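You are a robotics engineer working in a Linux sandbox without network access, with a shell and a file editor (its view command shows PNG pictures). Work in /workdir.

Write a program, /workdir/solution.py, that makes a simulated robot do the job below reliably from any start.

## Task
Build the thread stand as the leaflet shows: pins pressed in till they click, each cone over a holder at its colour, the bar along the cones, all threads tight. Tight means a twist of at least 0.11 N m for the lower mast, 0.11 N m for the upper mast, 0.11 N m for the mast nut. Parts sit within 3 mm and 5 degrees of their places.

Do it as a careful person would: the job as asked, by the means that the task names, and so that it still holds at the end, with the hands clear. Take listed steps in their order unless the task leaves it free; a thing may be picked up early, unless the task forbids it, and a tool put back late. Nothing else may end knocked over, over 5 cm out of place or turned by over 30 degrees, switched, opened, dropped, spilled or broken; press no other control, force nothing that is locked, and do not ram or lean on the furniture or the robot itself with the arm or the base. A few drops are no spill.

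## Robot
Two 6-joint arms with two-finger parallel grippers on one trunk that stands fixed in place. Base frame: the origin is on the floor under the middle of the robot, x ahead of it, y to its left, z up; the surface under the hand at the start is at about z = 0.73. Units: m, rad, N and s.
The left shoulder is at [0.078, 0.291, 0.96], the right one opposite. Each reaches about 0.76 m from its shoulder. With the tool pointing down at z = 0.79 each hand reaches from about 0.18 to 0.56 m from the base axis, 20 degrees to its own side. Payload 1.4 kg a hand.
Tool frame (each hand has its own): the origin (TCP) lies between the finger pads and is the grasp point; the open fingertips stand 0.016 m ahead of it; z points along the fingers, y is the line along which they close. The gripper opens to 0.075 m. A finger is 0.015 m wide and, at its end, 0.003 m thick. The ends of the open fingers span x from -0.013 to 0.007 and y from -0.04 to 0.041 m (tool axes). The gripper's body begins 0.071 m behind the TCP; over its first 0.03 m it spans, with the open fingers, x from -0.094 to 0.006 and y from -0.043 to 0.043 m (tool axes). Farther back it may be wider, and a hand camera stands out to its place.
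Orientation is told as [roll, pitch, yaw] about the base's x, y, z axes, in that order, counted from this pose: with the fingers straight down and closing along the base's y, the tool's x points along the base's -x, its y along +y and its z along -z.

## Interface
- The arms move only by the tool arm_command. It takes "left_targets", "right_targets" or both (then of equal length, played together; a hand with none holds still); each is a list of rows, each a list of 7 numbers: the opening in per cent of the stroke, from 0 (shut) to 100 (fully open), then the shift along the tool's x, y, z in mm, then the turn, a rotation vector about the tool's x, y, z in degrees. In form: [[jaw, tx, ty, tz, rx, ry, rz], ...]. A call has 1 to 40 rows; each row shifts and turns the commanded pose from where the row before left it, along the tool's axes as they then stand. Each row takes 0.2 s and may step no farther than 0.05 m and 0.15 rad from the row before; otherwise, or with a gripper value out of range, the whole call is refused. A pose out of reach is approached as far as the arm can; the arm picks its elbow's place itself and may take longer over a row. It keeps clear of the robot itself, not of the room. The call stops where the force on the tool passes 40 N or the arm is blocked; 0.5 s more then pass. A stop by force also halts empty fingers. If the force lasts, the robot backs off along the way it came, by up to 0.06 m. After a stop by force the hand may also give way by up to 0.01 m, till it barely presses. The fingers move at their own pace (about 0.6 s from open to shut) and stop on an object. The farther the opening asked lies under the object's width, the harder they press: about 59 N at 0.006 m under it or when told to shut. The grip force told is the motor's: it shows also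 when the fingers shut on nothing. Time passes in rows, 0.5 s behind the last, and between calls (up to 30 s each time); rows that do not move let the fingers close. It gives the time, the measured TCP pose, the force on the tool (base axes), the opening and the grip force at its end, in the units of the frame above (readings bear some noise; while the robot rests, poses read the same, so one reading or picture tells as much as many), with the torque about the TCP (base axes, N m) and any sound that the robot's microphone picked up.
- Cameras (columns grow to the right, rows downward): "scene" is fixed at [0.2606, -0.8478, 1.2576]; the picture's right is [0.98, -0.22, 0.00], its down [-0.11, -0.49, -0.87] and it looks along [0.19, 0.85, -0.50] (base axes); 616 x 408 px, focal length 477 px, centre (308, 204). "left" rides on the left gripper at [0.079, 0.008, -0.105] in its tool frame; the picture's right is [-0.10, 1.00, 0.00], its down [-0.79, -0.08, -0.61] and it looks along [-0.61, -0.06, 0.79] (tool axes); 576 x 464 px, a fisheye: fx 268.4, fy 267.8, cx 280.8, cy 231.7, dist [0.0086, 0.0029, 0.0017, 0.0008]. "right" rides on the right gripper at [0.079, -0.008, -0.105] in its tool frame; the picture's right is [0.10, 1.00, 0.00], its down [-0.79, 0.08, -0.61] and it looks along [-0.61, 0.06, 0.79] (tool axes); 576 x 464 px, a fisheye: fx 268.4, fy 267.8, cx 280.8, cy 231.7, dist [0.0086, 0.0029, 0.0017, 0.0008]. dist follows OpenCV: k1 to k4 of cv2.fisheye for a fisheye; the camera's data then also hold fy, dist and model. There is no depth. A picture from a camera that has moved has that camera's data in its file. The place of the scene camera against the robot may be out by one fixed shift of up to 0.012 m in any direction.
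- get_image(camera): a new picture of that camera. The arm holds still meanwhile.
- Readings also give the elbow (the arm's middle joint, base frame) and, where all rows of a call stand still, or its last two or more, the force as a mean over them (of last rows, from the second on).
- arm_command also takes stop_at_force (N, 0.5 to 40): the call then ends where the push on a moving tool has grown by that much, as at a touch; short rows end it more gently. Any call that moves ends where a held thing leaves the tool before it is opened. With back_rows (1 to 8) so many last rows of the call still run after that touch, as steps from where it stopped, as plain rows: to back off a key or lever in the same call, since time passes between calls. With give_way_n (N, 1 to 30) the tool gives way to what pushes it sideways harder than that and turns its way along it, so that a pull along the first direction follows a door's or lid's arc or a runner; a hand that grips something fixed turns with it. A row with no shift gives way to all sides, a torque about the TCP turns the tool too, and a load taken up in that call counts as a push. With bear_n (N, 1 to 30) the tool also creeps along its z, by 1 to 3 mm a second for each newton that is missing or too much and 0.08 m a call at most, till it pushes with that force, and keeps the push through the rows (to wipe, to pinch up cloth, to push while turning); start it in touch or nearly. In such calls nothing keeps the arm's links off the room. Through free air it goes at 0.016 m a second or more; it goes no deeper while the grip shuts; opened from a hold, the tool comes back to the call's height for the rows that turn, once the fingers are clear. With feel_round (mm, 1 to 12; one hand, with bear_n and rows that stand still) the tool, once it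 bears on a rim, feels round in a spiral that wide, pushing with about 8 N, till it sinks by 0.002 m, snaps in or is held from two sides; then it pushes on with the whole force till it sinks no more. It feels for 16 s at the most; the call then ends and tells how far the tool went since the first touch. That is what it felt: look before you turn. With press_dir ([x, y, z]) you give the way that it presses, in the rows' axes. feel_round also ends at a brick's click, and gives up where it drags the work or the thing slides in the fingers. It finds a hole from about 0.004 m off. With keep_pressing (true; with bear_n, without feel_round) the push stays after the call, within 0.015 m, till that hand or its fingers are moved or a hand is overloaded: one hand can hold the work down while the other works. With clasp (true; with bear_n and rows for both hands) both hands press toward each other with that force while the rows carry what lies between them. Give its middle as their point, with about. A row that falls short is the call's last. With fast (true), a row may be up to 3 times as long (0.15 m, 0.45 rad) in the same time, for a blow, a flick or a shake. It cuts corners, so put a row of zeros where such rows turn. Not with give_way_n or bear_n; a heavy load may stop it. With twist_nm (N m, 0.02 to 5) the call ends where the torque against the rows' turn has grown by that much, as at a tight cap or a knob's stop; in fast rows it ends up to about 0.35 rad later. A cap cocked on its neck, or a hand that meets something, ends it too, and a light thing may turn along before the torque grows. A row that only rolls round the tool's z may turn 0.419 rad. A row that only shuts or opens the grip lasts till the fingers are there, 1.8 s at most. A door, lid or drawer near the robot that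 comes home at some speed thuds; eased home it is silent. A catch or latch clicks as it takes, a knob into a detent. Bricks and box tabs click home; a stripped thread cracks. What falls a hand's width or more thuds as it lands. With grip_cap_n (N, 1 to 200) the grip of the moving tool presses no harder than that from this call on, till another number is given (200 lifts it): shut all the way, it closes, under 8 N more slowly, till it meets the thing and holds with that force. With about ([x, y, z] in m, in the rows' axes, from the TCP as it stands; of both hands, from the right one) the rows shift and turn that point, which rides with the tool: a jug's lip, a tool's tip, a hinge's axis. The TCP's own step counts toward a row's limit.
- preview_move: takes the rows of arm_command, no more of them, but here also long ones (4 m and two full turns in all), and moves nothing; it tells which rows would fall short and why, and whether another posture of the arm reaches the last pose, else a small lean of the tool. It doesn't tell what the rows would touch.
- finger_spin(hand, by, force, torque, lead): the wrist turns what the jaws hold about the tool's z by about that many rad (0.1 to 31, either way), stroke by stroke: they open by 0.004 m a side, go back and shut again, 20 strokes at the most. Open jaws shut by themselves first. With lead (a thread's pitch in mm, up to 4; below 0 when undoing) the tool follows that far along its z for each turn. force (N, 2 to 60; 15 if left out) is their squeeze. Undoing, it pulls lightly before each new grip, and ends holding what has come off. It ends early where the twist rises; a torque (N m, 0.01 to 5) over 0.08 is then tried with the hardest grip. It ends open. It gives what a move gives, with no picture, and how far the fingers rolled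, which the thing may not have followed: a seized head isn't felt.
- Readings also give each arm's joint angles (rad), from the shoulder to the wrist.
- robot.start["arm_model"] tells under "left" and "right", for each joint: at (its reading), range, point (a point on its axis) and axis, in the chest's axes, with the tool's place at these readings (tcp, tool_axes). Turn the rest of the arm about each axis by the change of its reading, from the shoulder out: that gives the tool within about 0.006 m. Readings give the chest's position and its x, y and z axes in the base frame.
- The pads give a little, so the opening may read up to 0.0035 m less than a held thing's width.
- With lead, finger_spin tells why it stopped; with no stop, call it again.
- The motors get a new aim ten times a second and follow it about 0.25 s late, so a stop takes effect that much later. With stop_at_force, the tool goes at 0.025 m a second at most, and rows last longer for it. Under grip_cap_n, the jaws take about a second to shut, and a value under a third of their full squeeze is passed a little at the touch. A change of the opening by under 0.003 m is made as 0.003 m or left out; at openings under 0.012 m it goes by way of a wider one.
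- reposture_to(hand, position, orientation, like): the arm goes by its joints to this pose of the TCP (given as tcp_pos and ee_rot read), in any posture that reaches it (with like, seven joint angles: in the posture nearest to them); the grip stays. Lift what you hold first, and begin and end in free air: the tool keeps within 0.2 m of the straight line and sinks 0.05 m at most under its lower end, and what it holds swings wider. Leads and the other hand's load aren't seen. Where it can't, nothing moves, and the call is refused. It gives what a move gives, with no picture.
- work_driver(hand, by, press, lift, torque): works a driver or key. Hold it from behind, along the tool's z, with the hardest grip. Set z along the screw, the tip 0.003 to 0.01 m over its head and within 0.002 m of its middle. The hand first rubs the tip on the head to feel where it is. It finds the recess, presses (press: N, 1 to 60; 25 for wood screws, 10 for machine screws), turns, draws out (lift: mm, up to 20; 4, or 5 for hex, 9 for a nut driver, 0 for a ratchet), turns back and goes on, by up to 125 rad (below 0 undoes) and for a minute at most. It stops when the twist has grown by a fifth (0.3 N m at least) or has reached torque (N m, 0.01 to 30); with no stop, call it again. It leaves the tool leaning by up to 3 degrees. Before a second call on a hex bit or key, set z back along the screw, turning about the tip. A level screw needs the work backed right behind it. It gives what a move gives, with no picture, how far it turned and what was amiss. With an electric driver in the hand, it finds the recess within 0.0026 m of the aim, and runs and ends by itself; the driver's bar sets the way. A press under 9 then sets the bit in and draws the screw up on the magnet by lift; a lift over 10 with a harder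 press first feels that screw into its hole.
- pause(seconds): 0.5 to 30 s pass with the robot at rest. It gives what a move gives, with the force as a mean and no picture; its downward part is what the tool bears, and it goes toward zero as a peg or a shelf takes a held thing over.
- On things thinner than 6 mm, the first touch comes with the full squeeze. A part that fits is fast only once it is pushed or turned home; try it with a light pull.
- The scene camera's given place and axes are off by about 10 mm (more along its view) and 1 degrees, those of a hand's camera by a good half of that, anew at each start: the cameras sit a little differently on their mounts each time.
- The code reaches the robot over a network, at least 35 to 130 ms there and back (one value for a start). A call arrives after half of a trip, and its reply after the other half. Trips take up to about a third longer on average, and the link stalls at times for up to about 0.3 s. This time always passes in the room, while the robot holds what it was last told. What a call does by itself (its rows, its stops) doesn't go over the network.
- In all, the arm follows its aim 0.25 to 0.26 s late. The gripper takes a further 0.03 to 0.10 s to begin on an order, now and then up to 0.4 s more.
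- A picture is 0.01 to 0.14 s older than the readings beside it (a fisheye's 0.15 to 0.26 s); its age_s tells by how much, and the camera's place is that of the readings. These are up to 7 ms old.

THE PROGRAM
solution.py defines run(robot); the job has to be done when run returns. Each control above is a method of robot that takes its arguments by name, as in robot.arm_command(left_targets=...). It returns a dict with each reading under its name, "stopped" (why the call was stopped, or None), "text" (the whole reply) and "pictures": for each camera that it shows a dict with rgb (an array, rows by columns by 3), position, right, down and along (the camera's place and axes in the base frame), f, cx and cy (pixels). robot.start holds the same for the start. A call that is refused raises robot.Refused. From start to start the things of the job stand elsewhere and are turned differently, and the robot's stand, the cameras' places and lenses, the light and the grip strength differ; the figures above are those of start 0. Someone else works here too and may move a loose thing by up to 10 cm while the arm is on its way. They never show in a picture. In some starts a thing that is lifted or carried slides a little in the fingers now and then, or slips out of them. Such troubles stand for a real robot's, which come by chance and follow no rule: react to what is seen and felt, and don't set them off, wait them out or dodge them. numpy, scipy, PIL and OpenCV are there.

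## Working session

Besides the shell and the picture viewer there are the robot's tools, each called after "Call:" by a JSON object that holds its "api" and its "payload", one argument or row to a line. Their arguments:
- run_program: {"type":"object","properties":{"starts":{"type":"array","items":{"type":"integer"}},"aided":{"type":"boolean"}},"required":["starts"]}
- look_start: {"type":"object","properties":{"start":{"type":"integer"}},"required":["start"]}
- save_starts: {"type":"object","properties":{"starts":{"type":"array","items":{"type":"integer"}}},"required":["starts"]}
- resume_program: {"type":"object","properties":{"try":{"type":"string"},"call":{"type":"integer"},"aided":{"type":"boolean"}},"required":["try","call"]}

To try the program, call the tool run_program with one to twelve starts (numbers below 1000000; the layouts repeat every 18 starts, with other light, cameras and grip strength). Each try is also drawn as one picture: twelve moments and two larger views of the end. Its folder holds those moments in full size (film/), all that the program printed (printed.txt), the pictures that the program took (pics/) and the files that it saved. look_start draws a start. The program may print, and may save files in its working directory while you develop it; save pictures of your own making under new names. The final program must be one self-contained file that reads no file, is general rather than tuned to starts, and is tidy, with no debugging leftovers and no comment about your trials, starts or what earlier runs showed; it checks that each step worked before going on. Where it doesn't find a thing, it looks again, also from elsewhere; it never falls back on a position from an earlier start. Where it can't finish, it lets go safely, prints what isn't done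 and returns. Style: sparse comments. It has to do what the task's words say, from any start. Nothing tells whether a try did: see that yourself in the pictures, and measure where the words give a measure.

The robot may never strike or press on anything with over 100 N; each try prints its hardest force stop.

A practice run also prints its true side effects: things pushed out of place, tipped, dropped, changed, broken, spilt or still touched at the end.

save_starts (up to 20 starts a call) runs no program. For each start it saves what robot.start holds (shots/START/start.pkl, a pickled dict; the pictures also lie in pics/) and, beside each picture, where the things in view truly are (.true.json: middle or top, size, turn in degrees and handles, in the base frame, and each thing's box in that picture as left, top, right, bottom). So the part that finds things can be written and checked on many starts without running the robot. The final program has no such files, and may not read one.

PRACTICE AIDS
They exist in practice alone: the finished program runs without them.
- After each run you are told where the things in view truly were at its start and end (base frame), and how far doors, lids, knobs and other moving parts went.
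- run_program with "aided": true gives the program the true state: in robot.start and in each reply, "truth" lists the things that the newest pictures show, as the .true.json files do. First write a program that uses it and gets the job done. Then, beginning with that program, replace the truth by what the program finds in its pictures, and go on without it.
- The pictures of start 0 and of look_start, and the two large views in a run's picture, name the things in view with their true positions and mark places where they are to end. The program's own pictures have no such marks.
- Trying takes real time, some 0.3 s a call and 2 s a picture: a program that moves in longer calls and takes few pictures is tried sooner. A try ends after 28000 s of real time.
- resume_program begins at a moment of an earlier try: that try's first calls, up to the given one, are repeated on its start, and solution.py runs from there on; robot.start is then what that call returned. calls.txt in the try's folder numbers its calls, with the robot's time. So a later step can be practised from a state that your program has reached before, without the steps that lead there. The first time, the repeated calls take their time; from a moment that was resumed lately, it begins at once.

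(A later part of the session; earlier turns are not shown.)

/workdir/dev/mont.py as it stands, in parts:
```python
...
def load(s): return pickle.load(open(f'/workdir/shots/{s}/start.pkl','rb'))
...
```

Call:
{"api": "run_program", "payload": {
  "starts": [12,9],
  "aided": true
}}

```text
start 12: the program ran to its end; ended at 437 s after 426 calls; force stops 0; side effects: none; picture: runs/004_start12/film.png
truly, at the start (base frame, m): cone stand base middle [0.455, 0.005, 0.749], turned 95.0 degrees; cone holder middle [0.261, 0.479, 0.748], turned 17.0 degrees; brown thread cone middle [0.378, -0.368, 0.785], turned 78.0 degrees; cone holder middle [0.262, 0.305, 0.748], turned 122.0 degrees; blue thread cone middle [0.248, -0.215, 0.785], turned 0.0 degrees; cone holder middle [0.258, 0.226, 0.748], turned 122.0 degrees; black thread cone middle [0.5, -0.25, 0.785], turned 138.0 degrees; cone holder middle [0.302, 0.135, 0.748], turned -122.0 degrees; red thread cone middle [0.338, -0.467, 0.785], turned 128.0 degrees; thread guide bar middle [0.321, -0.101, 0.736], turned -91.0 degrees; spool pin middle [0.337, 0.437, 0.776], turned 9.0 degrees; spool pin middle [0.344, 0.394, 0.776], turned 9.0 degrees; spool pin middle [0.351, 0.35, 0.776], turned 9.0 degrees; spool pin middle [0.358, 0.307, 0.776], turned 9.0 degrees; lower mast middle [0.489, 0.345, 0.807], turned 20.0 degrees; upper mast middle [0.51, 0.289, 0.804], turned 20.0 degrees
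truly, at the end (base frame, m): cone stand base middle [0.455, 0.005, 0.749], turned 95.0 degrees; cone holder middle [0.261, 0.479, 0.748], turned 17.0 degrees; brown thread cone middle [0.378, -0.368, 0.785], turned 78.0 degrees; cone holder middle [0.262, 0.305, 0.748], turned 122.0 degrees; blue thread cone middle [0.248, -0.215, 0.785], turned 0.0 degrees; cone holder middle [0.258, 0.226, 0.748], turned 122.0 degrees; black thread cone middle [0.5, -0.25, 0.785], turned 138.0 degrees; cone holder middle [0.302, 0.135, 0.748], turned -122.0 degrees; red thread cone middle [0.338, -0.467, 0.785], turned 128.0 degrees; thread guide bar middle [0.321, -0.101, 0.736], turned -91.0 degrees; spool pin middle [0.337, 0.437, 0.776], turned 9.0 degrees; spool pin middle [0.344, 0.394, 0.776], turned 9.0 degrees; spool pin middle [0.351, 0.35, 0.776], turned 9.0 degrees; spool pin middle [0.358, 0.307, 0.776], turned 9.0 degrees; lower mast middle [0.489, 0.345, 0.807], turned 20.0 degrees; upper mast middle [0.51, 0.289, 0.804], turned 20.0 degrees
one [] real 0.26
pic 136 real 0.57
right  t=412.9 n 1 cmd [0.3351 0.0799 0.9364] err mm [-17.6  32.1 -43.8] deg [-13.1  -7.2  -7.6] F [ 0.1 -1.3 -1.3] w 0.0751 None [] real 0.21
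right  t=415.4 n 10 cmd [ 0.2499 -0.19    0.9364] err mm [-53.9  58.9   7. ] deg [-10.9  -7.2  -8.6] F [1.9 4.4 1.1] w 0.0751 None [] real 0.56
right  t=416.6 n 3 cmd [ 0.2499 -0.19    0.9364] err mm [-54.2  58.4   6.6] deg [-11.1  -7.2  -8.6] F [1.7 2.3 1.1] w 0.0751 None [] real 0.24
pic 137 real 0.61
right  t=419.9 n 13 cmd [ 0.4411 -0.0441  0.9364] err mm [-39.6  28.5   9.5] deg [-11.8  -8.3  -7.9] F [-7.3 -7.8 -3.8] w 0.0751 None [] real 0.83
right  t=421.1 n 3 cmd [ 0.4411 -0.0441  0.917 ] err mm [-34.9  25.6   9.2] deg [-11.8  -7.9  -7.9] F [3.  4.1 1.4] w 0.0751 None [] real 0.31
pic 138 real 0.62
right  t=421.9 n 1 cmd [ 0.4411 -0.0441  0.9531] err mm [-37.2  27.3  11.9] deg [-11.5  -8.2  -8. ] F [-5.2 -6.9 -3.2] w 0.0751 None [] real 0.25
right  t=425.3 n 14 cmd [ 0.3621 -0.0654  0.9531] err mm [-41.6  43.5  -3.7] deg [-12.2  -7.2  -7. ] F [5.5 6.1 3.1] w 0.0751 None [] real 0.88
right  t=426.5 n 3 cmd [ 0.3621 -0.0654  0.9531] err mm [-41.6  43.4  -3.9] deg [-12.2  -7.2  -7.2] F [4.1 4.1 2.1] w 0.0751 None [] real 0.33
pic 139 real 0.60
right  t=428.4 n 6 cmd [ 0.1858 -0.1785  0.9531] err mm [-55.   69.8  -3.5] deg [-11.8  -7.1  -7.8] F [-1.1  5.3  1.1] w 0.0751 None [] real 0.47
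right  t=429.6 n 3 cmd [ 0.1858 -0.1785  0.9457] err mm [-55.4  65.8  -3.6] deg [-12.1  -7.2  -7.7] F [-0.4  3.3  1.6] w 0.0751 None [] real 0.37
pic 140 real 0.59
right  t=431.0 n 4 cmd [ 0.2016 -0.1163  0.9542] err mm [-47.3  57.8 -17.2] deg [-13.3  -8.2  -7.3] F [ 0.1 -3.7 -3.4] w 0.0751 None [] real 0.35
right  t=432.2 n 3 cmd [ 0.2016 -0.1163  0.9542] err mm [-47.   57.9 -16.8] deg [-13.3  -8.1  -7.4] F [-1.4 -0.3 -1.3] w 0.0751 None [] real 0.27
pic 141 real 0.58
right  t=433.5 n 3 cmd [ 0.2068 -0.1187  0.9545] err mm [-46.9  59.6 -16. ] deg [-13.   -8.   -7.8] F [-0.9  0.7  0. ] w 0.0751 None [] real 0.30
pic 142 real 0.54
right  t=434.8 n 3 cmd [ 0.2111 -0.1048  0.9478] err mm [-44.9  55.8 -14.8] deg [-12.3  -8.1  -7.8] F [-2.  -3.3 -1.1] w 0.0751 None [] real 0.27
pic 143 real 0.54
right  t=436.1 n 3 cmd [ 0.1967 -0.1086  0.9485] err mm [-42.   62.7 -15.8] deg [-11.7  -7.6  -7.7] F [ 1.7  0.7 -0.3] w 0.0751 None [] real 0.28
pic 144 real 0.54
right  t=436.9 n 1 cmd [ 0.1967 -0.1086  0.95  ] err mm [-43.   62.3 -17.4] deg [-11.9  -7.6  -7.5] F [-0.3 -1.6 -1.2] w 0.0751 None [] real 0.19

start 9: the program ran to its end; ended at 464 s after 430 calls; force stops 0; side effects: none; picture: runs/004_start9/film.png
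truly, at the start (base frame, m): cone stand base middle [0.515, 0.008, 0.749], turned -95.0 degrees; cone holder middle [0.348, 0.49, 0.748], turned 90.0 degrees; brown thread cone middle [0.452, -0.461, 0.785], turned -98.0 degrees; cone holder middle [0.326, 0.332, 0.748], turned 28.0 degrees; blue thread cone middle [0.326, -0.129, 0.785], turned -168.0 degrees; cone holder middle [0.38, 0.165, 0.748], turned -77.0 degrees; black thread cone middle [0.479, -0.275, 0.785], turned 6.0 degrees; cone holder middle [0.306, 0.117, 0.748], turned 141.0 degrees; red thread cone middle [0.338, -0.376, 0.785], turned -48.0 degrees; thread guide bar middle [0.401, -0.058, 0.736], turned -85.0 degrees; spool pin middle [0.448, 0.417, 0.776], turned 2.0 degrees; spool pin middle [0.45, 0.373, 0.776], turned 2.0 degrees; spool pin middle [0.452, 0.329, 0.776], turned 2.0 degrees; spool pin middle [0.453, 0.285, 0.776], turned 2.0 degrees; lower mast middle [0.553, 0.326, 0.807], turned 27.0 degrees; upper mast middle [0.58, 0.273, 0.804], turned 27.0 degrees
truly, at the end (base frame, m): cone stand base middle [0.515, 0.008, 0.749], turned -95.0 degrees; cone holder middle [0.348, 0.49, 0.748], turned 90.0 degrees; brown thread cone middle [0.452, -0.461, 0.785], turned -98.0 degrees; cone holder middle [0.326, 0.332, 0.748], turned 28.0 degrees; blue thread cone middle [0.326, -0.129, 0.785], turned -168.0 degrees; cone holder middle [0.38, 0.165, 0.748], turned -77.0 degrees; black thread cone middle [0.479, -0.275, 0.785], turned 6.0 degrees; cone holder middle [0.306, 0.117, 0.748], turned 141.0 degrees; red thread cone middle [0.338, -0.376, 0.785], turned -48.0 degrees; thread guide bar middle [0.401, -0.058, 0.736], turned -85.0 degrees; spool pin middle [0.448, 0.417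, 0.776], turned 2.0 degrees; spool pin middle [0.45, 0.373, 0.776], turned 2.0 degrees; spool pin middle [0.452, 0.329, 0.776], turned 2.0 degrees; spool pin middle [0.453, 0.285, 0.776], turned 2.0 degrees; lower mast middle [0.553, 0.326, 0.807], turned 27.0 degrees; upper mast middle [0.58, 0.273, 0.804], turned 27.0 degrees
err mm [-27.6  -5.5  32.5] deg [ 2.4  0.6 -5.9] F [3.2 1.4 1.1] w 0.0749 None [] real 0.40
right  t=442.0 n 4 cmd [ 0.432  -0.0836  0.8348] err mm [-25.   -3.3  42.9] deg [ 3.1 -0.6 -6.2] F [ 0.1 -0.2  2.5] w 0.0749 None [] real 0.29
pic 137 real 0.69
right  t=443.2 n 2 cmd [ 0.432  -0.0836  0.9   ] err mm [-28.9  -6.2  27.9] deg [ 2.4  1.  -6.2] F [-1.6  0.5 -3.4] w 0.0749 None [] real 0.25
right  t=444.8 n 5 cmd [0.4007 0.0801 0.9   ] err mm [-12.2  -6.9  46.5] deg [ 2.9  0.4 -6.1] F [-6.5 -7.1 -2.1] w 0.0749 None [] real 0.46
right  t=446.3 n 4 cmd [0.4007 0.0801 0.8423] err mm [-9.  -0.6 53.7] deg [ 3.6 -0.  -6.2] F [ 0.9 -1.   2.4] w 0.0749 None [] real 0.32
pic 138 real 0.78
right  t=447.7 n 3 cmd [0.4007 0.0801 0.9469] err mm [-10.   -3.6  36.7] deg [ 2.5  0.9 -6.3] F [ 2.9  2.2 -1. ] w 0.0749 None [] real 0.33
right  t=450.3 n 10 cmd [ 0.3193 -0.2622  0.9469] err mm [-44.1   5.   27.5] deg [ 2.7  0.  -7.2] F [4.5 0.2 2.7] w 0.0749 None [] real 0.67
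right  t=451.6 n 3 cmd [ 0.3193 -0.2622  0.9469] err mm [-44.4   4.7  27.4] deg [ 2.6  0.  -7.2] F [3.3 1.3 2.1] w 0.0749 None [] real 0.27
pic 139 real 0.67
right  t=453.7 n 7 cmd [ 0.3697 -0.1088  0.9469] err mm [-32.1  -5.3  33.7] deg [ 3.4  0.5 -6.5] F [-5.6 -3.8 -4.1] w 0.0749 None [] real 0.52
right  t=455.0 n 3 cmd [ 0.3697 -0.1088  0.9086] err mm [-32.2  -0.6  39.5] deg [ 3.7  0.2 -6.4] F [ 1.6 -0.2  1.7] w 0.0749 None [] real 0.30
pic 140 real 0.64
right  t=455.9 n 1 cmd [ 0.3697 -0.1088  0.9483] err mm [-32.9  -1.2  30.7] deg [ 3.3  0.7 -6.4] F [-1.6 -2.5 -3.5] w 0.0749 None [] real 0.20
right  t=457.4 n 4 cmd [ 0.3133 -0.1908  0.9483] err mm [-37.9   6.4  32.1] deg [ 2.7  0.4 -7. ] F [2.4 2.2 4.9] w 0.0749 None [] real 0.30
right  t=458.6 n 3 cmd [ 0.3133 -0.1908  0.9483] err mm [-38.8   6.   31.2] deg [ 2.8  0.5 -6.9] F [1.9 1.7 1.8] w 0.0749 None [] real 0.24
pic 141 real 0.67
right  t=460.0 n 3 cmd [ 0.3162 -0.1892  0.9713] err mm [-42.1   3.8  28. ] deg [ 2.9  0.4 -6.9] F [-3.2  1.1 -4. ] w 0.0749 None [] real 0.25
pic 142 real 0.58
right  t=461.3 n 3 cmd [ 0.3148 -0.1968  0.9731] err mm [-42.3   3.8  25.5] deg [ 2.6  1.1 -7. ] F [-0.6  1.9 -2.9] w 0.0749 None [] real 0.29
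pic 143 real 0.59
right  t=462.7 n 3 cmd [ 0.3239 -0.2062  0.9658] err mm [-43.7   2.7  32.2] deg [ 2.8  0.2 -7. ] F [-0.7  1.9  2.4] w 0.0749 None [] real 0.26
pic 144 real 0.58
right  t=463.7 n 1 cmd [ 0.3239 -0.2062  0.95  ] err mm [-42.8   3.4  31.8] deg [ 2.8  0.5 -6.9] F [ 1.6 -0.4  3. ] w 0.0749 None [] real 0.25
```

```bash
ls /workdir/runs
```

```text
002_start1
003_start0
004_start12
004_start9
```

```bash
cd /workdir; python3 - <<'E'
import re,numpy as np
for s in (12,9):
    L=[l for l in open(f'/workdir/runs/004_start{s}/printed.txt') if 'err mm' in l]
    prev={}
    for i,l in enumerate(L):
        e=np.array(re.search(r'deg \[(.*?)\]',l).group(1).split(),float); n=l.split()[0]
        if n in prev and np.linalg.norm(e-prev[n])>2.6: print(s,i,L[i-1][:150],'\n    ',l[:170].strip())
        prev[n]=e
    print([l[:200] for l in L if 'None' not in l][:3])
E
python3 - <<'E'
import pickle
L=pickle.load(open('/workdir/runs/004_start12/log.pkl','rb'))
import collections
for d in L[1:]:
    t=d['state']['text']
    for l in t.split('\n'):
        if not l.startswith(('left_','right_','chest','clock','left joints','right joints')): print(l)
E
```

```text
12 57 left  t=90.5 n 3 cmd [0.1995 0.3234 0.9225] err mm [-2.4  1.6 14. ] deg [ 0.4 -0.1 -0.1] F [-0.6  2.3  2.9] w 0.0751 None [] real 0.38
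 
     left  t=92.1 n 14 cmd [0.3931 0.0733 0.9225] err mm [-152.7  195.1   16.2] deg [ 30.6 -27.3 -69. ] F [2.5 3.5 4.8] w 0.0751 None [] real 0.51
12 63 left  t=98.3 n 2 cmd [0.3861 0.0726 0.9372] err mm [-156.3  201.1    5.7] deg [ 30.8 -26.5 -68.8] F [-0.5  0.2 -4.5] w 0.0751 None [] real 0.32
 
     left  t=101.5 n 17 cmd [0.3352 0.1327 0.9372] err mm [-84.1 183.5  36.2] deg [  8.5 -17.  -38.5] F [0.8 0.6 2.2] w 0.0751 None [] real 0.88
12 70 left  t=110.2 n 2 cmd [0.3491 0.0837 0.9396] err mm [-117.7  186.2   22.2] deg [  8.8 -16.6 -39.9] F [ 2.4  2.4 -3.6] w 0.0751 None [] real 0.35
 
     left  t=111.8 n 5 cmd [0.3605 0.1597 0.9396] err mm [-83.3 152.7  41.1] deg [ 11.1 -16.3 -33.7] F [-1.7 -3.6 -3.1] w 0.0751 None [] real 0.40
12 78 left  t=121.2 n 3 cmd [0.31   0.0989 0.9662] err mm [-113.   190.4   19.4] deg [ 11.  -16.7 -33.8] F [ 1.2 -3.   2.4] w 0.0751 None [] real 0.30
 
     left  t=122.9 n 6 cmd [0.3004 0.2646 0.9662] err mm [-45.  130.   45.4] deg [ 15.4 -11.5 -26.5] F [-0.6 -4.2 -3.3] w 0.0751 None [] real 0.39
12 83 left  t=128.5 n 3 cmd [0.2842 0.1226 0.9409] err mm [-91.2 163.9   6.3] deg [ 14.9 -12.1 -26.8] F [0.8 2.4 2.1] w 0.0751 None [] real 0.47
 
     left  t=129.4 n 5 cmd [ 0.3477 -0.0389  0.9409] err mm [-155.9  309.9    4.4] deg [  7.7 -15.3 -48.9] F [-0.1  1.1  3. ] w 0.0751 None [] real 0.23
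12 86 left  t=131.2 n 2 cmd [ 0.3477 -0.0389  0.9662] err mm [-172.5  307.4   32.7] deg [  7.5 -14.4 -49. ] F [ 1.1  2.6 -4.5] w 0.0751 None [] real 0.27
 
     left  t=132.8 n 5 cmd [0.2532 0.131  0.9662] err mm [-21.3 299.3  50.7] deg [  9.3 -12.4 -46.7] F [-0.8 -3.7 -3.9] w 0.0751 None [] real 0.44
12 88 left  t=134.1 n 3 cmd [0.2532 0.131  0.9662] err mm [-21.2 299.5  50.8] deg [  9.3 -12.4 -46.7] F [-0.6 -3.6 -3.9] w 0.0751 None [] real 0.30
 
     left  t=134.9 n 5 cmd [0.1258 0.2613 0.9662] err mm [107.  173.1  49.6] deg [  7.4   3.5 -25.2] F [-0.5 -3.8 -2.6] w 0.0751 None [] real 0.24
12 123 left  t=186.9 n 3 cmd [0.2892 0.0498 0.9003] err mm [  8.9 129.9  16. ] deg [  6.7   4.2 -23.4] F [ 1.6 -0.8 -0.4] w 0.0751 None [] real 0.25
 
     left  t=189.2 n 8 cmd [0.4322 0.1262 0.9094] err mm [11.5 63.3 16.4] deg [  6.    2.  -17.6] F [-6.6  1.1  0.1] w 0.0751 None [] real 0.52
12 140 left  t=216.0 n 11 cmd [0.25 0.42 1.  ] err mm [111.6  94.3  45.7] deg [  6.    2.1 -17.8] F [-3.6 -3.3 -3.2] w 0.0751 None [] real 0.61
 
     right  t=219.0 n 13 cmd [0.4186 0.0505 1.    ] err mm [-20.7 -63.1   2.5] deg [ -0.1  -0.4 -11.7] F [-10.7  -8.1  -6.6] w 0.0751 None [] real 0.61
12 189 right  t=293.1 n 1 cmd [ 0.2523 -0.1112  0.93  ] err mm [-50.6 -27.6  -5.1] deg [ -0.9   0.4 -10.7] F [ 0.3 -0.8 -4.1] w 0.0751 None [] real 0.24
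 
     right  t=294.1 n 4 cmd [ 0.2941 -0.2044  0.93  ] err mm [-80.   27.6   2.2] deg [-10.4  -9.1 -10.7] F [0.5 3.6 2.1] w 0.0751 None [] real 0.30
12 212 right  t=325.1 n 1 cmd [ 0.374  -0.0433  0.9649] err mm [-55.1  13.4 -11.7] deg [-11.4  -8.4 -10. ] F [-0.6 -3.7 -3.6] w 0.0751 None [] real 0.21
 
     right  t=327.3 n 8 cmd [ 0.1106 -0.1737  0.9649] err mm [-59.2  67.  -25.9] deg [-12.2  -7.4  -7.6] F [ 2.4  1.2 -0.7] w 0.0751 None [] real 0.47
[]
9 94 left  t=148.5 n 3 cmd [ 0.3894 -0.0098  0.9345] err mm [ 1.9  1.  -5.7] deg [0.4 0.5 0.1] F [ 6.3 -6.2  2.4] w 0.0749 None [] real 0.29
 
     left  t=150.3 n 7 cmd [0.4638 0.0127 0.9345] err mm [-26.4  -9.7   4.9] deg [ 4.7 -3.5 16. ] F [ 4.4 -4.2  2.4] w 0.0749 None [] real 0.42
9 113 left  t=182.5 n 3 cmd [0.3186 0.0689 0.9442] err mm [-33.6 -53.5  -3.8] deg [ 4.2 -2.5 15.8] F [ 1.9  0.1 -0.2] w 0.0749 None [] real 0.32
 
     left  t=185.1 n 9 cmd [0.4293 0.0018 0.9442] err mm [-37.4 -12.3  -1.5] deg [ 0.8 -5.3 21.4] F [-8.1  6.3 -3.3] w 0.0749 None [] real 0.54
9 141 left  t=227.6 n 1 cmd [0.3349 0.0659 0.95  ] err mm [-54.3 -48.4 -30.9] deg [ 1.8 -4.4 20.9] F [ 0.   0.8 -1.9] w 0.0749 None [] real 0.21
 
     left  t=229.6 n 10 cmd [0.25 0.42 1.  ] err mm [-108.  -207.2  -45. ] deg [ 1.8 -7.7 14.7] F [ 1.2 -1.2  1.9] w 0.0749 None [] real 0.44
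9 147 right  t=239.7 n 3 cmd [ 0.3408 -0.0629  0.9588] err mm [ 0.9 -0.7 -1.3] deg [-0.5  0.1  0.4] F [3.  3.4 1.4] w 0.0749 None [] real 0.24
 
     right  t=242.1 n 8 cmd [0.4602 0.0192 0.9588] err mm [-16.7 -13.7  -6.1] deg [ 2.7  1.8 -7.2] F [4.6 2.5 1.3] w 0.0749 None [] real 0.44
[]
left hand out of reach, approached as far as the arm can: row 1 (row 1: the arm would meet the robot's body; short by 0.023 m and 0.0 rad)
left hand out of reach, approached as far as the arm can: row 1 (row 1: the arm would meet the robot's body; short by 0.037 m and 0.0 rad)
left hand out of reach, approached as far as the arm can: row 1 (row 1: joint 6 at its end (1 is at the shoulder); short by 0.007 m and 0.0 rad)
right hand out of reach, approached as far as the arm can: row 1 (row 1: the arm would meet the robot's body; short by 0.01 m and 0.0 rad)
right hand out of reach, approached as far as the arm can: row 1 (row 1: joint 6 at its end (1 is at the shoulder); short by 0.011 m and 0.0 rad)
right hand out of reach, approached as far as the arm can: row 1 (row 1: joint 6 at its end (1 is at the shoulder); short by 0.006 m and 0.0 rad)
```

```bash
cd /workdir; cat > dev/vis.py <<'E'
import numpy as np, cv2, pickle
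from scipy.spatial.transform import Rotation as Rot
np.set_printoptions(precision=4,suppress=True,linewidth=200)
R0=np.diag([-1.,1,-1])
def rotv(v): return cv2.Rodrigues(np.asarray(v,float))[0]
def logr(R): return Rot.from_matrix(R).as_rotvec()
def rpy(e): return Rot.from_euler('xyz',e).as_matrix()@R0
def pose(R=np.eye(3),p=(0,0,0)):
    T=np.eye(4); T[:3,:3]=R; T[:3,3]=p; return T
def inv(T): return pose(T[:3,:3].T,-T[:3,:3].T@T[:3,3])
def tf(T,X): return np.asarray(X)@T[:3,:3].T+T[:3,3]
def twist(x): return pose(rotv(x[3:6]),x[:3])
def untwist(T): return np.r_[T[:3,3],logr(T[:3,:3])]
class View:
    def __init__(s,p):
        s.rgb=p['rgb']; s.f=np.array([p['f'],p.get('fy',p['f'])]); s.c=np.array([p['cx'],p['cy']]); s.k=p.get('dist')
        R=np.array([p['right'],p['down'],p['along']]).T; U,_,V=np.linalg.svd(R); s.T=pose(U@V,p['position'])
    def px(s,X):
        if s.k is None: return X[...,:2]/X[...,2:]*s.f+s.c
        r=np.hypot(X[...,0],X[...,1])+1e-12; t=np.arctan2(r,X[...,2]); t2=t*t; k=s.k
        return X[...,:2]*(t*(1+t2*(k[0]+t2*(k[1]+t2*(k[2]+t2*k[3]))))/r)[...,None]*s.f+s.c
    def ray(s,uv):
        m=(np.asarray(uv,float)-s.c)/s.f
        if s.k is None:
            v=np.concatenate([m,np.ones_like(m[...,:1])],-1); return v/np.linalg.norm(v,axis=-1,keepdims=True)
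        d=np.linalg.norm(m,axis=-1,keepdims=True)+1e-12; t=d; k=s.k
        for _ in range(4):
            t2=t*t; t=d/(1+t2*(k[0]+t2*(k[1]+t2*(k[2]+t2*k[3]))))
        return np.concatenate([m/d*np.sin(t),np.cos(t)],-1)
    def proj(s,X): return s.px(tf(inv(s.T),X))
    def ortho(s,Tco,xs,ys,z=0):
        X,Y=np.meshgrid(xs,ys); uv=s.px(tf(Tco,np.stack([X,Y,np.full_like(X,z)],-1))).astype(np.float32)
        return cv2.remap(s.rgb,uv[...,0],uv[...,1],cv2.INTER_CUBIC)
def loadlog(p):
    L=pickle.load(open(p+'/log.pkl','rb')); out=[]
    for d in L:
        if 'arm' in d:
            v=View(d['pictures'][d['arm']]); v.d=d; v.arm=d['arm']; out.append(v)
    return L[0],out
E
cat > dev/t1.py <<'E'
import sys; sys.path.insert(0,'/workdir/dev')
from vis import *
s,V=loadlog('/workdir/runs/004_start12')
B=pose(rotv([0,0,np.radians(95)]),[.455,.005,.73])
ims=[]
for i in [0,1,2,3,4,6,7,8,9,10,11,12]:
    v=V[i]; ims.append(v.ortho(inv(v.T)@B,np.arange(-.23,.23,.0005),np.arange(.07,-.07,-.0005),.019)[:,:,::-1])
cv2.imwrite('/workdir/v/a.png',np.vstack([np.hstack(ims[i:i+2]) for i in range(0,12,2)]))
E
python3 dev/t1.py
```

```text
(no output)
```

View /workdir/v/a.png

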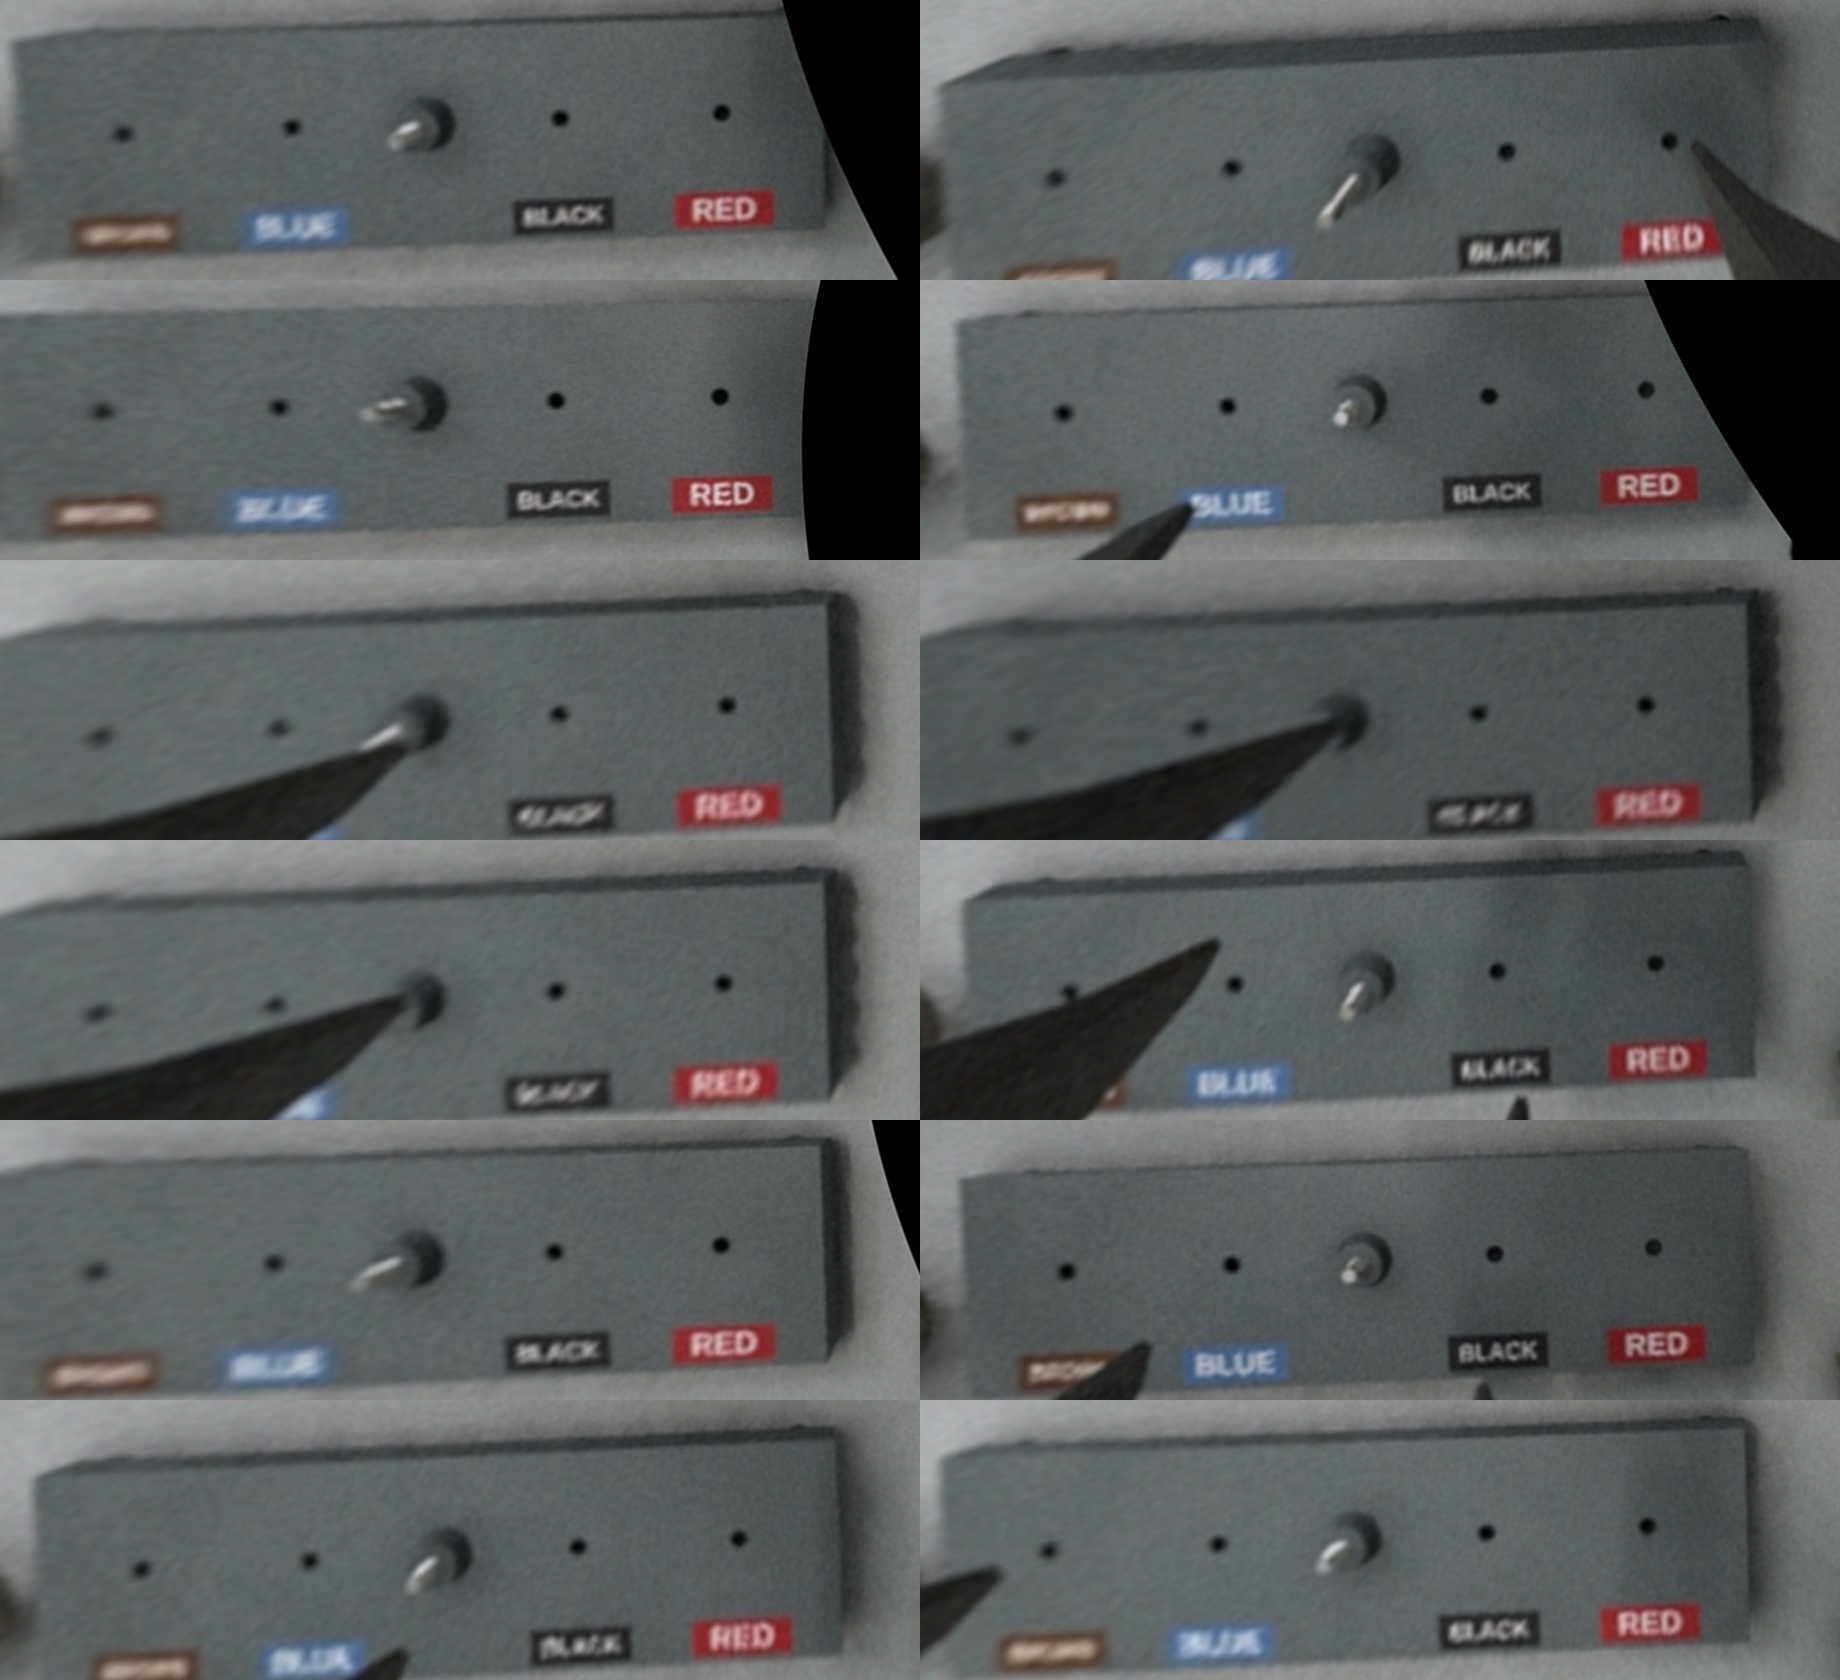

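```bash
cd /workdir; cat >> dev/vis.py <<'E'

def prep(v):
    if not hasattr(v,'img'):
        v.img=cv2.GaussianBlur(v.rgb.astype(np.float32),(0,0),0.6)
        h,w=v.rgb.shape[:2]; Y,X=np.mgrid[:h,:w]
        v.ok=(np.hypot(X-v.c[0],Y-v.c[1])<282)&(X>2)&(Y>2)&(X<w-3)&(Y<h-3)
        if v.k is not None:
            for poly in ([(206,208),(222,208),(230,464),(100,464),(110,320)],[(350,202),(368,202),(485,320),(485,464),(355,464)],[(100,335),(480,335),(480,464),(100,464)]):
                m=np.zeros((h,w),np.uint8); cv2.fillPoly(m,[np.array(poly)],1); m=cv2.dilate(m,np.ones((41,41),np.uint8))
                dark=cv2.dilate(cv2.morphologyEx((v.img.max(-1)<62).astype(np.uint8),cv2.MORPH_OPEN,np.ones((3,3),np.uint8)),np.ones((7,7),np.uint8))
                v.ok&=~((m>0)&(dark>0))
def seg(a,b,step,c=None,tag=0):
    a=np.array(a,float);b=np.array(b,float); n=max(2,int(np.linalg.norm(b-a)/step)); t=(np.arange(n)+.5)/n
    return np.c_[a+t[:,None]*(b-a),np.tile((b-a)/np.linalg.norm(b-a),(n,1)),np.tile(np.zeros(3) if c is None else c,(n,1)),np.full(n,tag)]
def circ(c0,r,n,c=None,tag=0):
    a=np.arange(n)*2*np.pi/n; z=0*a
    return np.c_[np.array(c0)+r*np.c_[np.cos(a),np.sin(a),z],-np.sin(a),np.cos(a),z,np.tile(np.zeros(3) if c is None else c,(n,1)),np.full(n,tag)]
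def search(v,T,E,reach):
    # contrast: inside (left of the tangent, seen from the camera) minus outside
    X=tf(T,E[:,:3]); uv=v.px(X); t=v.px(X+1e-4*E[:,3:6]@T[:3,:3].T)-uv; t/=np.linalg.norm(t,axis=1,keepdims=True)+1e-12
    n=np.c_[t[:,1],-t[:,0]]
    s=np.arange(-reach-1,reach+1.01,.5)
    P=0
    for o in(-1,0,1):
        g=(uv[:,None]+s[None,:,None]*n[:,None]+o*t[:,None]).astype(np.float32)
        P=P+cv2.remap(v.img,g[...,0],g[...,1],cv2.INTER_LINEAR)/3
    G=(P[:,2:]-P[:,:-2]); s=s[1:-1]
    c=E[:,6:9]; cn=np.linalg.norm(c,axis=1)
    S=np.where(cn[:,None]>0,np.maximum(0,(G*(c/(cn[:,None]+1e-9))[:,None]).sum(-1)),np.linalg.norm(G,axis=-1))
    h,w=v.ok.shape; ij=np.clip(np.round(uv).astype(int),0,[w-1,h-1]); ok=v.ok[ij[:,1],ij[:,0]]
    pk=(S[:,1:-1]>=S[:,:-2])&(S[:,1:-1]>S[:,2:])
    sc=np.where(pk,S[:,1:-1],0); wgt=np.minimum(sc,25)*np.exp(-.5*(s[1:-1]/(.6*reach))**2)
    k=wgt.argmax(1)+1; i=np.arange(len(k)); a,b,cc=S[i,k-1],S[i,k],S[i,k+1]
    off=s[k]+.25*np.clip((a-cc)/(a-2*b+cc-1e-9),-1,1)
    st=sc[i,k-1]
    return uv+off[:,None]*n,n,np.where(ok,np.clip((st-3)/10,0,1),0),ok
def jac(v,T,Xo,n):
    X=tf(T,Xo); uv=v.px(X)
    D=np.stack([((v.px(X+1e-5*T[:3,k])-uv)*n).sum(1)/1e-5 for k in range(3)],1)
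    return uv,np.c_[D,np.cross(Xo,D)]
def fit(v,T0,E,info0,reaches=(8,6,4,3,2,2)):
    prep(v); T=T0.copy()
    for reach in reaches:
        q,n,w,ok=search(v,T,E,reach)
        for it in range(3):
            uv,J=jac(v,T,E[:,:3],n); r=((q-uv)*n).sum(1)
            sg=max(.4,reach*.25); W=w/(1+(r/sg)**2)**2/(2*sg)**2
            H=J.T@(W[:,None]*J); d=untwist(inv(T0)@T)
            T=T@twist(np.linalg.solve(H+info0,J.T@(W*r)-info0@d))
    return T,H,dict(q=q,n=n,w=w,r=r,ok=ok,score=(w*(np.abs(r)<.8)).sum()/max(1,ok.sum()),N=ok.sum())
def adj(T):
    R=T[:3,:3]; p=T[:3,3]; K=np.array([[0,-p[2],p[1]],[p[2],0,-p[0]],[-p[1],p[0],0]])
    return np.block([[R,K@R],[np.zeros((3,3)),R]])
def cam_info(T,sp,sr):
    A=adj(T); return A.T@np.diag([sp**-2]*3+[sr**-2]*3)@A
def draw(v,T,E,k=2,res=None):
    im=cv2.resize(v.rgb[:,:,::-1],None,fx=k,fy=k,interpolation=cv2.INTER_CUBIC)
    for i,p in enumerate(v.px(tf(T,E[:,:3]))):
        col=(0,255,0) if res is None or (res['w'][i]>.2 and abs(res['r'][i])<.8) else (0,0,255)
        cv2.circle(im,tuple(np.round(((p+.5)*k-.5)*8).astype(int)),6,col,-1,cv2.LINE_AA,3)
    return im
E
cat > dev/t2.py <<'E'
import sys; sys.path.insert(0,'/workdir/dev')
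from vis import *
import json
COL={0:(.1,-.5,-.8),1:(-.7,-.1,.7),2:(-1,-1,-1),3:(.3,-.7,-.65)}
G0=dict(L=.195,W=.055,h1=.065,h2=.145,hr=.0042,lw=.024,l0=-.0535,l1=-.0365,hy=0.)
def base_edges(g):
    L,W=g['L'],g['W']; E=[]
    C=[(-L,-W,0),(L,-W,0),(L,W,0),(-L,W,0)]
    for i in range(4): E.append(seg(C[i],C[(i+1)%4],.006,None,i))
    for i,x in enumerate((-g['h2'],-g['h1'],g['h1'],g['h2'])):
        E.append(circ((x,g['hy'],0),g['hr'],12,(-1,-1,-1),4+i))
        C=[(x-g['lw'],g['l0'],0),(x+g['lw'],g['l0'],0),(x+g['lw'],g['l1'],0),(x-g['lw'],g['l1'],0)]
        for j in range(4): E.append(seg(C[j],C[(j+1)%4],.004,COL[i],8+i))
    return np.vstack(E)
def feat(im):
    im=im.astype(np.float32); g=im.mean(-1)+8
    return np.dstack([3*np.clip((im[...,0]-im[...,1])/g,0,.6),3*np.clip((im[...,2]-im[...,0])/g-.1,0,.6),2*np.clip(1-g/cv2.medianBlur(g.astype(np.uint8),11).clip(8),0,1)])
def coarse(v,T):
    best=(-9,); res=.002
    for a in np.radians([-6,-4,-2,0,2,4,6]):
      for sc in (.94,1,1.06):
        Ta=T@pose(rotv([0,0,a])); xs=np.arange(-.25,.25,res)*sc; ys=np.arange(-.11,.11,res)*sc
        F=feat(v.ortho(Ta,xs,ys)); t=np.zeros((50,190,3),np.float32)
        for i,x in enumerate((-.145,-.065,.065,.145)):
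            c=int(95+x/res); cv2.circle(t,(c,35),2,(0,0,2),-1); t[8:17,c-12:c+12]=[(.8,0,0),(0,1.2,0),(0,0,.3),(1.5,0,0)][i]
        t=cv2.GaussianBlur(t,(0,0),1.5)
        m=cv2.matchTemplate(F,t,cv2.TM_CCOEFF); _,mx,_,(j,i)=cv2.minMaxLoc(m)
        if mx>best[0]: best=(mx,Ta@pose(p=(xs[j+95],ys[i+35],0)),sc)
    T=best[1].copy(); T[:3,3]/=best[2]
    return T
if __name__=='__main__':
  E=base_edges(G0); out={}
  for st,(x,y,yaw) in {12:(.455,.005,95),9:(.515,.008,-95)}.items():
    s,V=loadlog(f'/workdir/runs/004_start{st}')
    B=pose(rotv([0,0,np.radians(yaw)]),[x,y,.749]); R=[]
    for i,v in enumerate(V):
        T=coarse(v,inv(v.T)@B); T,H,res=fit(v,T,E,cam_info(T,.015,.05))
        v.Tb=T; v.H=H; v.res=res; del v.img; R.append(v)
    print(st,np.round([v.res['score'] for v in V],2))
    out[st]=(s,V)
    cv2.imwrite('/workdir/v/a.png',np.vstack([np.hstack([draw(v,v.Tb,E,1.5,v.res)[:500] for v in V[i:i+20:10]]) for i in (0,40,80)]))
  pickle.dump(out,open('/workdir/dev/fits.pkl','wb'))
E
time python3 dev/t2.py
```

```text
12 [0.61 0.67 0.4  0.57 0.65 0.7  0.76 0.69 0.71 0.66 0.51 0.77 0.69 0.73 0.71 0.7  0.58 0.77 0.61 0.6  0.74 0.75 0.74 0.73 0.5  0.46 0.71 0.6  0.63 0.63 0.62 0.62 0.68 0.74 0.69 0.68 0.71 0.71 0.72
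 0.71 0.65 0.74 0.75 0.69 0.7  0.69 0.73 0.72 0.62 0.72 0.75 0.7  0.68 0.68 0.66 0.69 0.59 0.62 0.65 0.75 0.67 0.65 0.66 0.66 0.62 0.54 0.46 0.75 0.59 0.58 0.56 0.51 0.55 0.68 0.74 0.69 0.7  0.69
 0.7  0.7  0.75 0.67 0.66 0.68 0.66 0.67 0.66 0.66 0.76 0.57 0.7  0.42 0.67 0.68 0.64 0.66 0.67 0.69 0.68 0.43 0.69 0.72 0.71 0.71 0.63 0.69 0.45 0.68 0.66 0.58 0.58 0.64 0.7  0.64 0.62 0.72 0.62
 0.61 0.62 0.64 0.46 0.67 0.34 0.69 0.68 0.69 0.68 0.67 0.66 0.66 0.68 0.66 0.6  0.61 0.65 0.62 0.69 0.46 0.7  0.67 0.65 0.67 0.68 0.7 ]
9 [0.56 0.55 0.54 0.55 0.51 0.38 0.51 0.43 0.61 0.48 0.53 0.54 0.58 0.6  0.59 0.57 0.53 0.55 0.46 0.52 0.57 0.57 0.56 0.54 0.55 0.23 0.43 0.49 0.57 0.57 0.54 0.54 0.54 0.38 0.39 0.52 0.55 0.39 0.55
 0.55 0.44 0.59 0.41 0.49 0.57 0.58 0.61 0.61 0.53 0.56 0.52 0.5  0.38 0.4  0.4  0.44 0.54 0.62 0.48 0.37 0.48 0.46 0.47 0.33 0.   0.52 0.61 0.37 0.48 0.5  0.52 0.51 0.34 0.55 0.31 0.37 0.55 0.48
 0.48 0.51 0.59 0.26 0.6  0.71 0.39 0.41 0.41 0.37 0.11 0.29 0.6  0.56 0.56 0.58 0.56 0.58 0.53 0.55 0.53 0.29 0.3  0.3  0.29 0.34 0.35 0.35 0.54 0.23 0.19 0.16 0.18 0.11 0.56 0.61 0.34 0.19 0.29
 0.32 0.3  0.31 0.6  0.6  0.33 0.44 0.32 0.31 0.3  0.32 0.58 0.46 0.27 0.37 0.55 0.56 0.6  0.57 0.64 0.39 0.3  0.6  0.33 0.34 0.33 0.34]
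real	1m10.889s
user	1m3.478s
sys	0m1.175s
```

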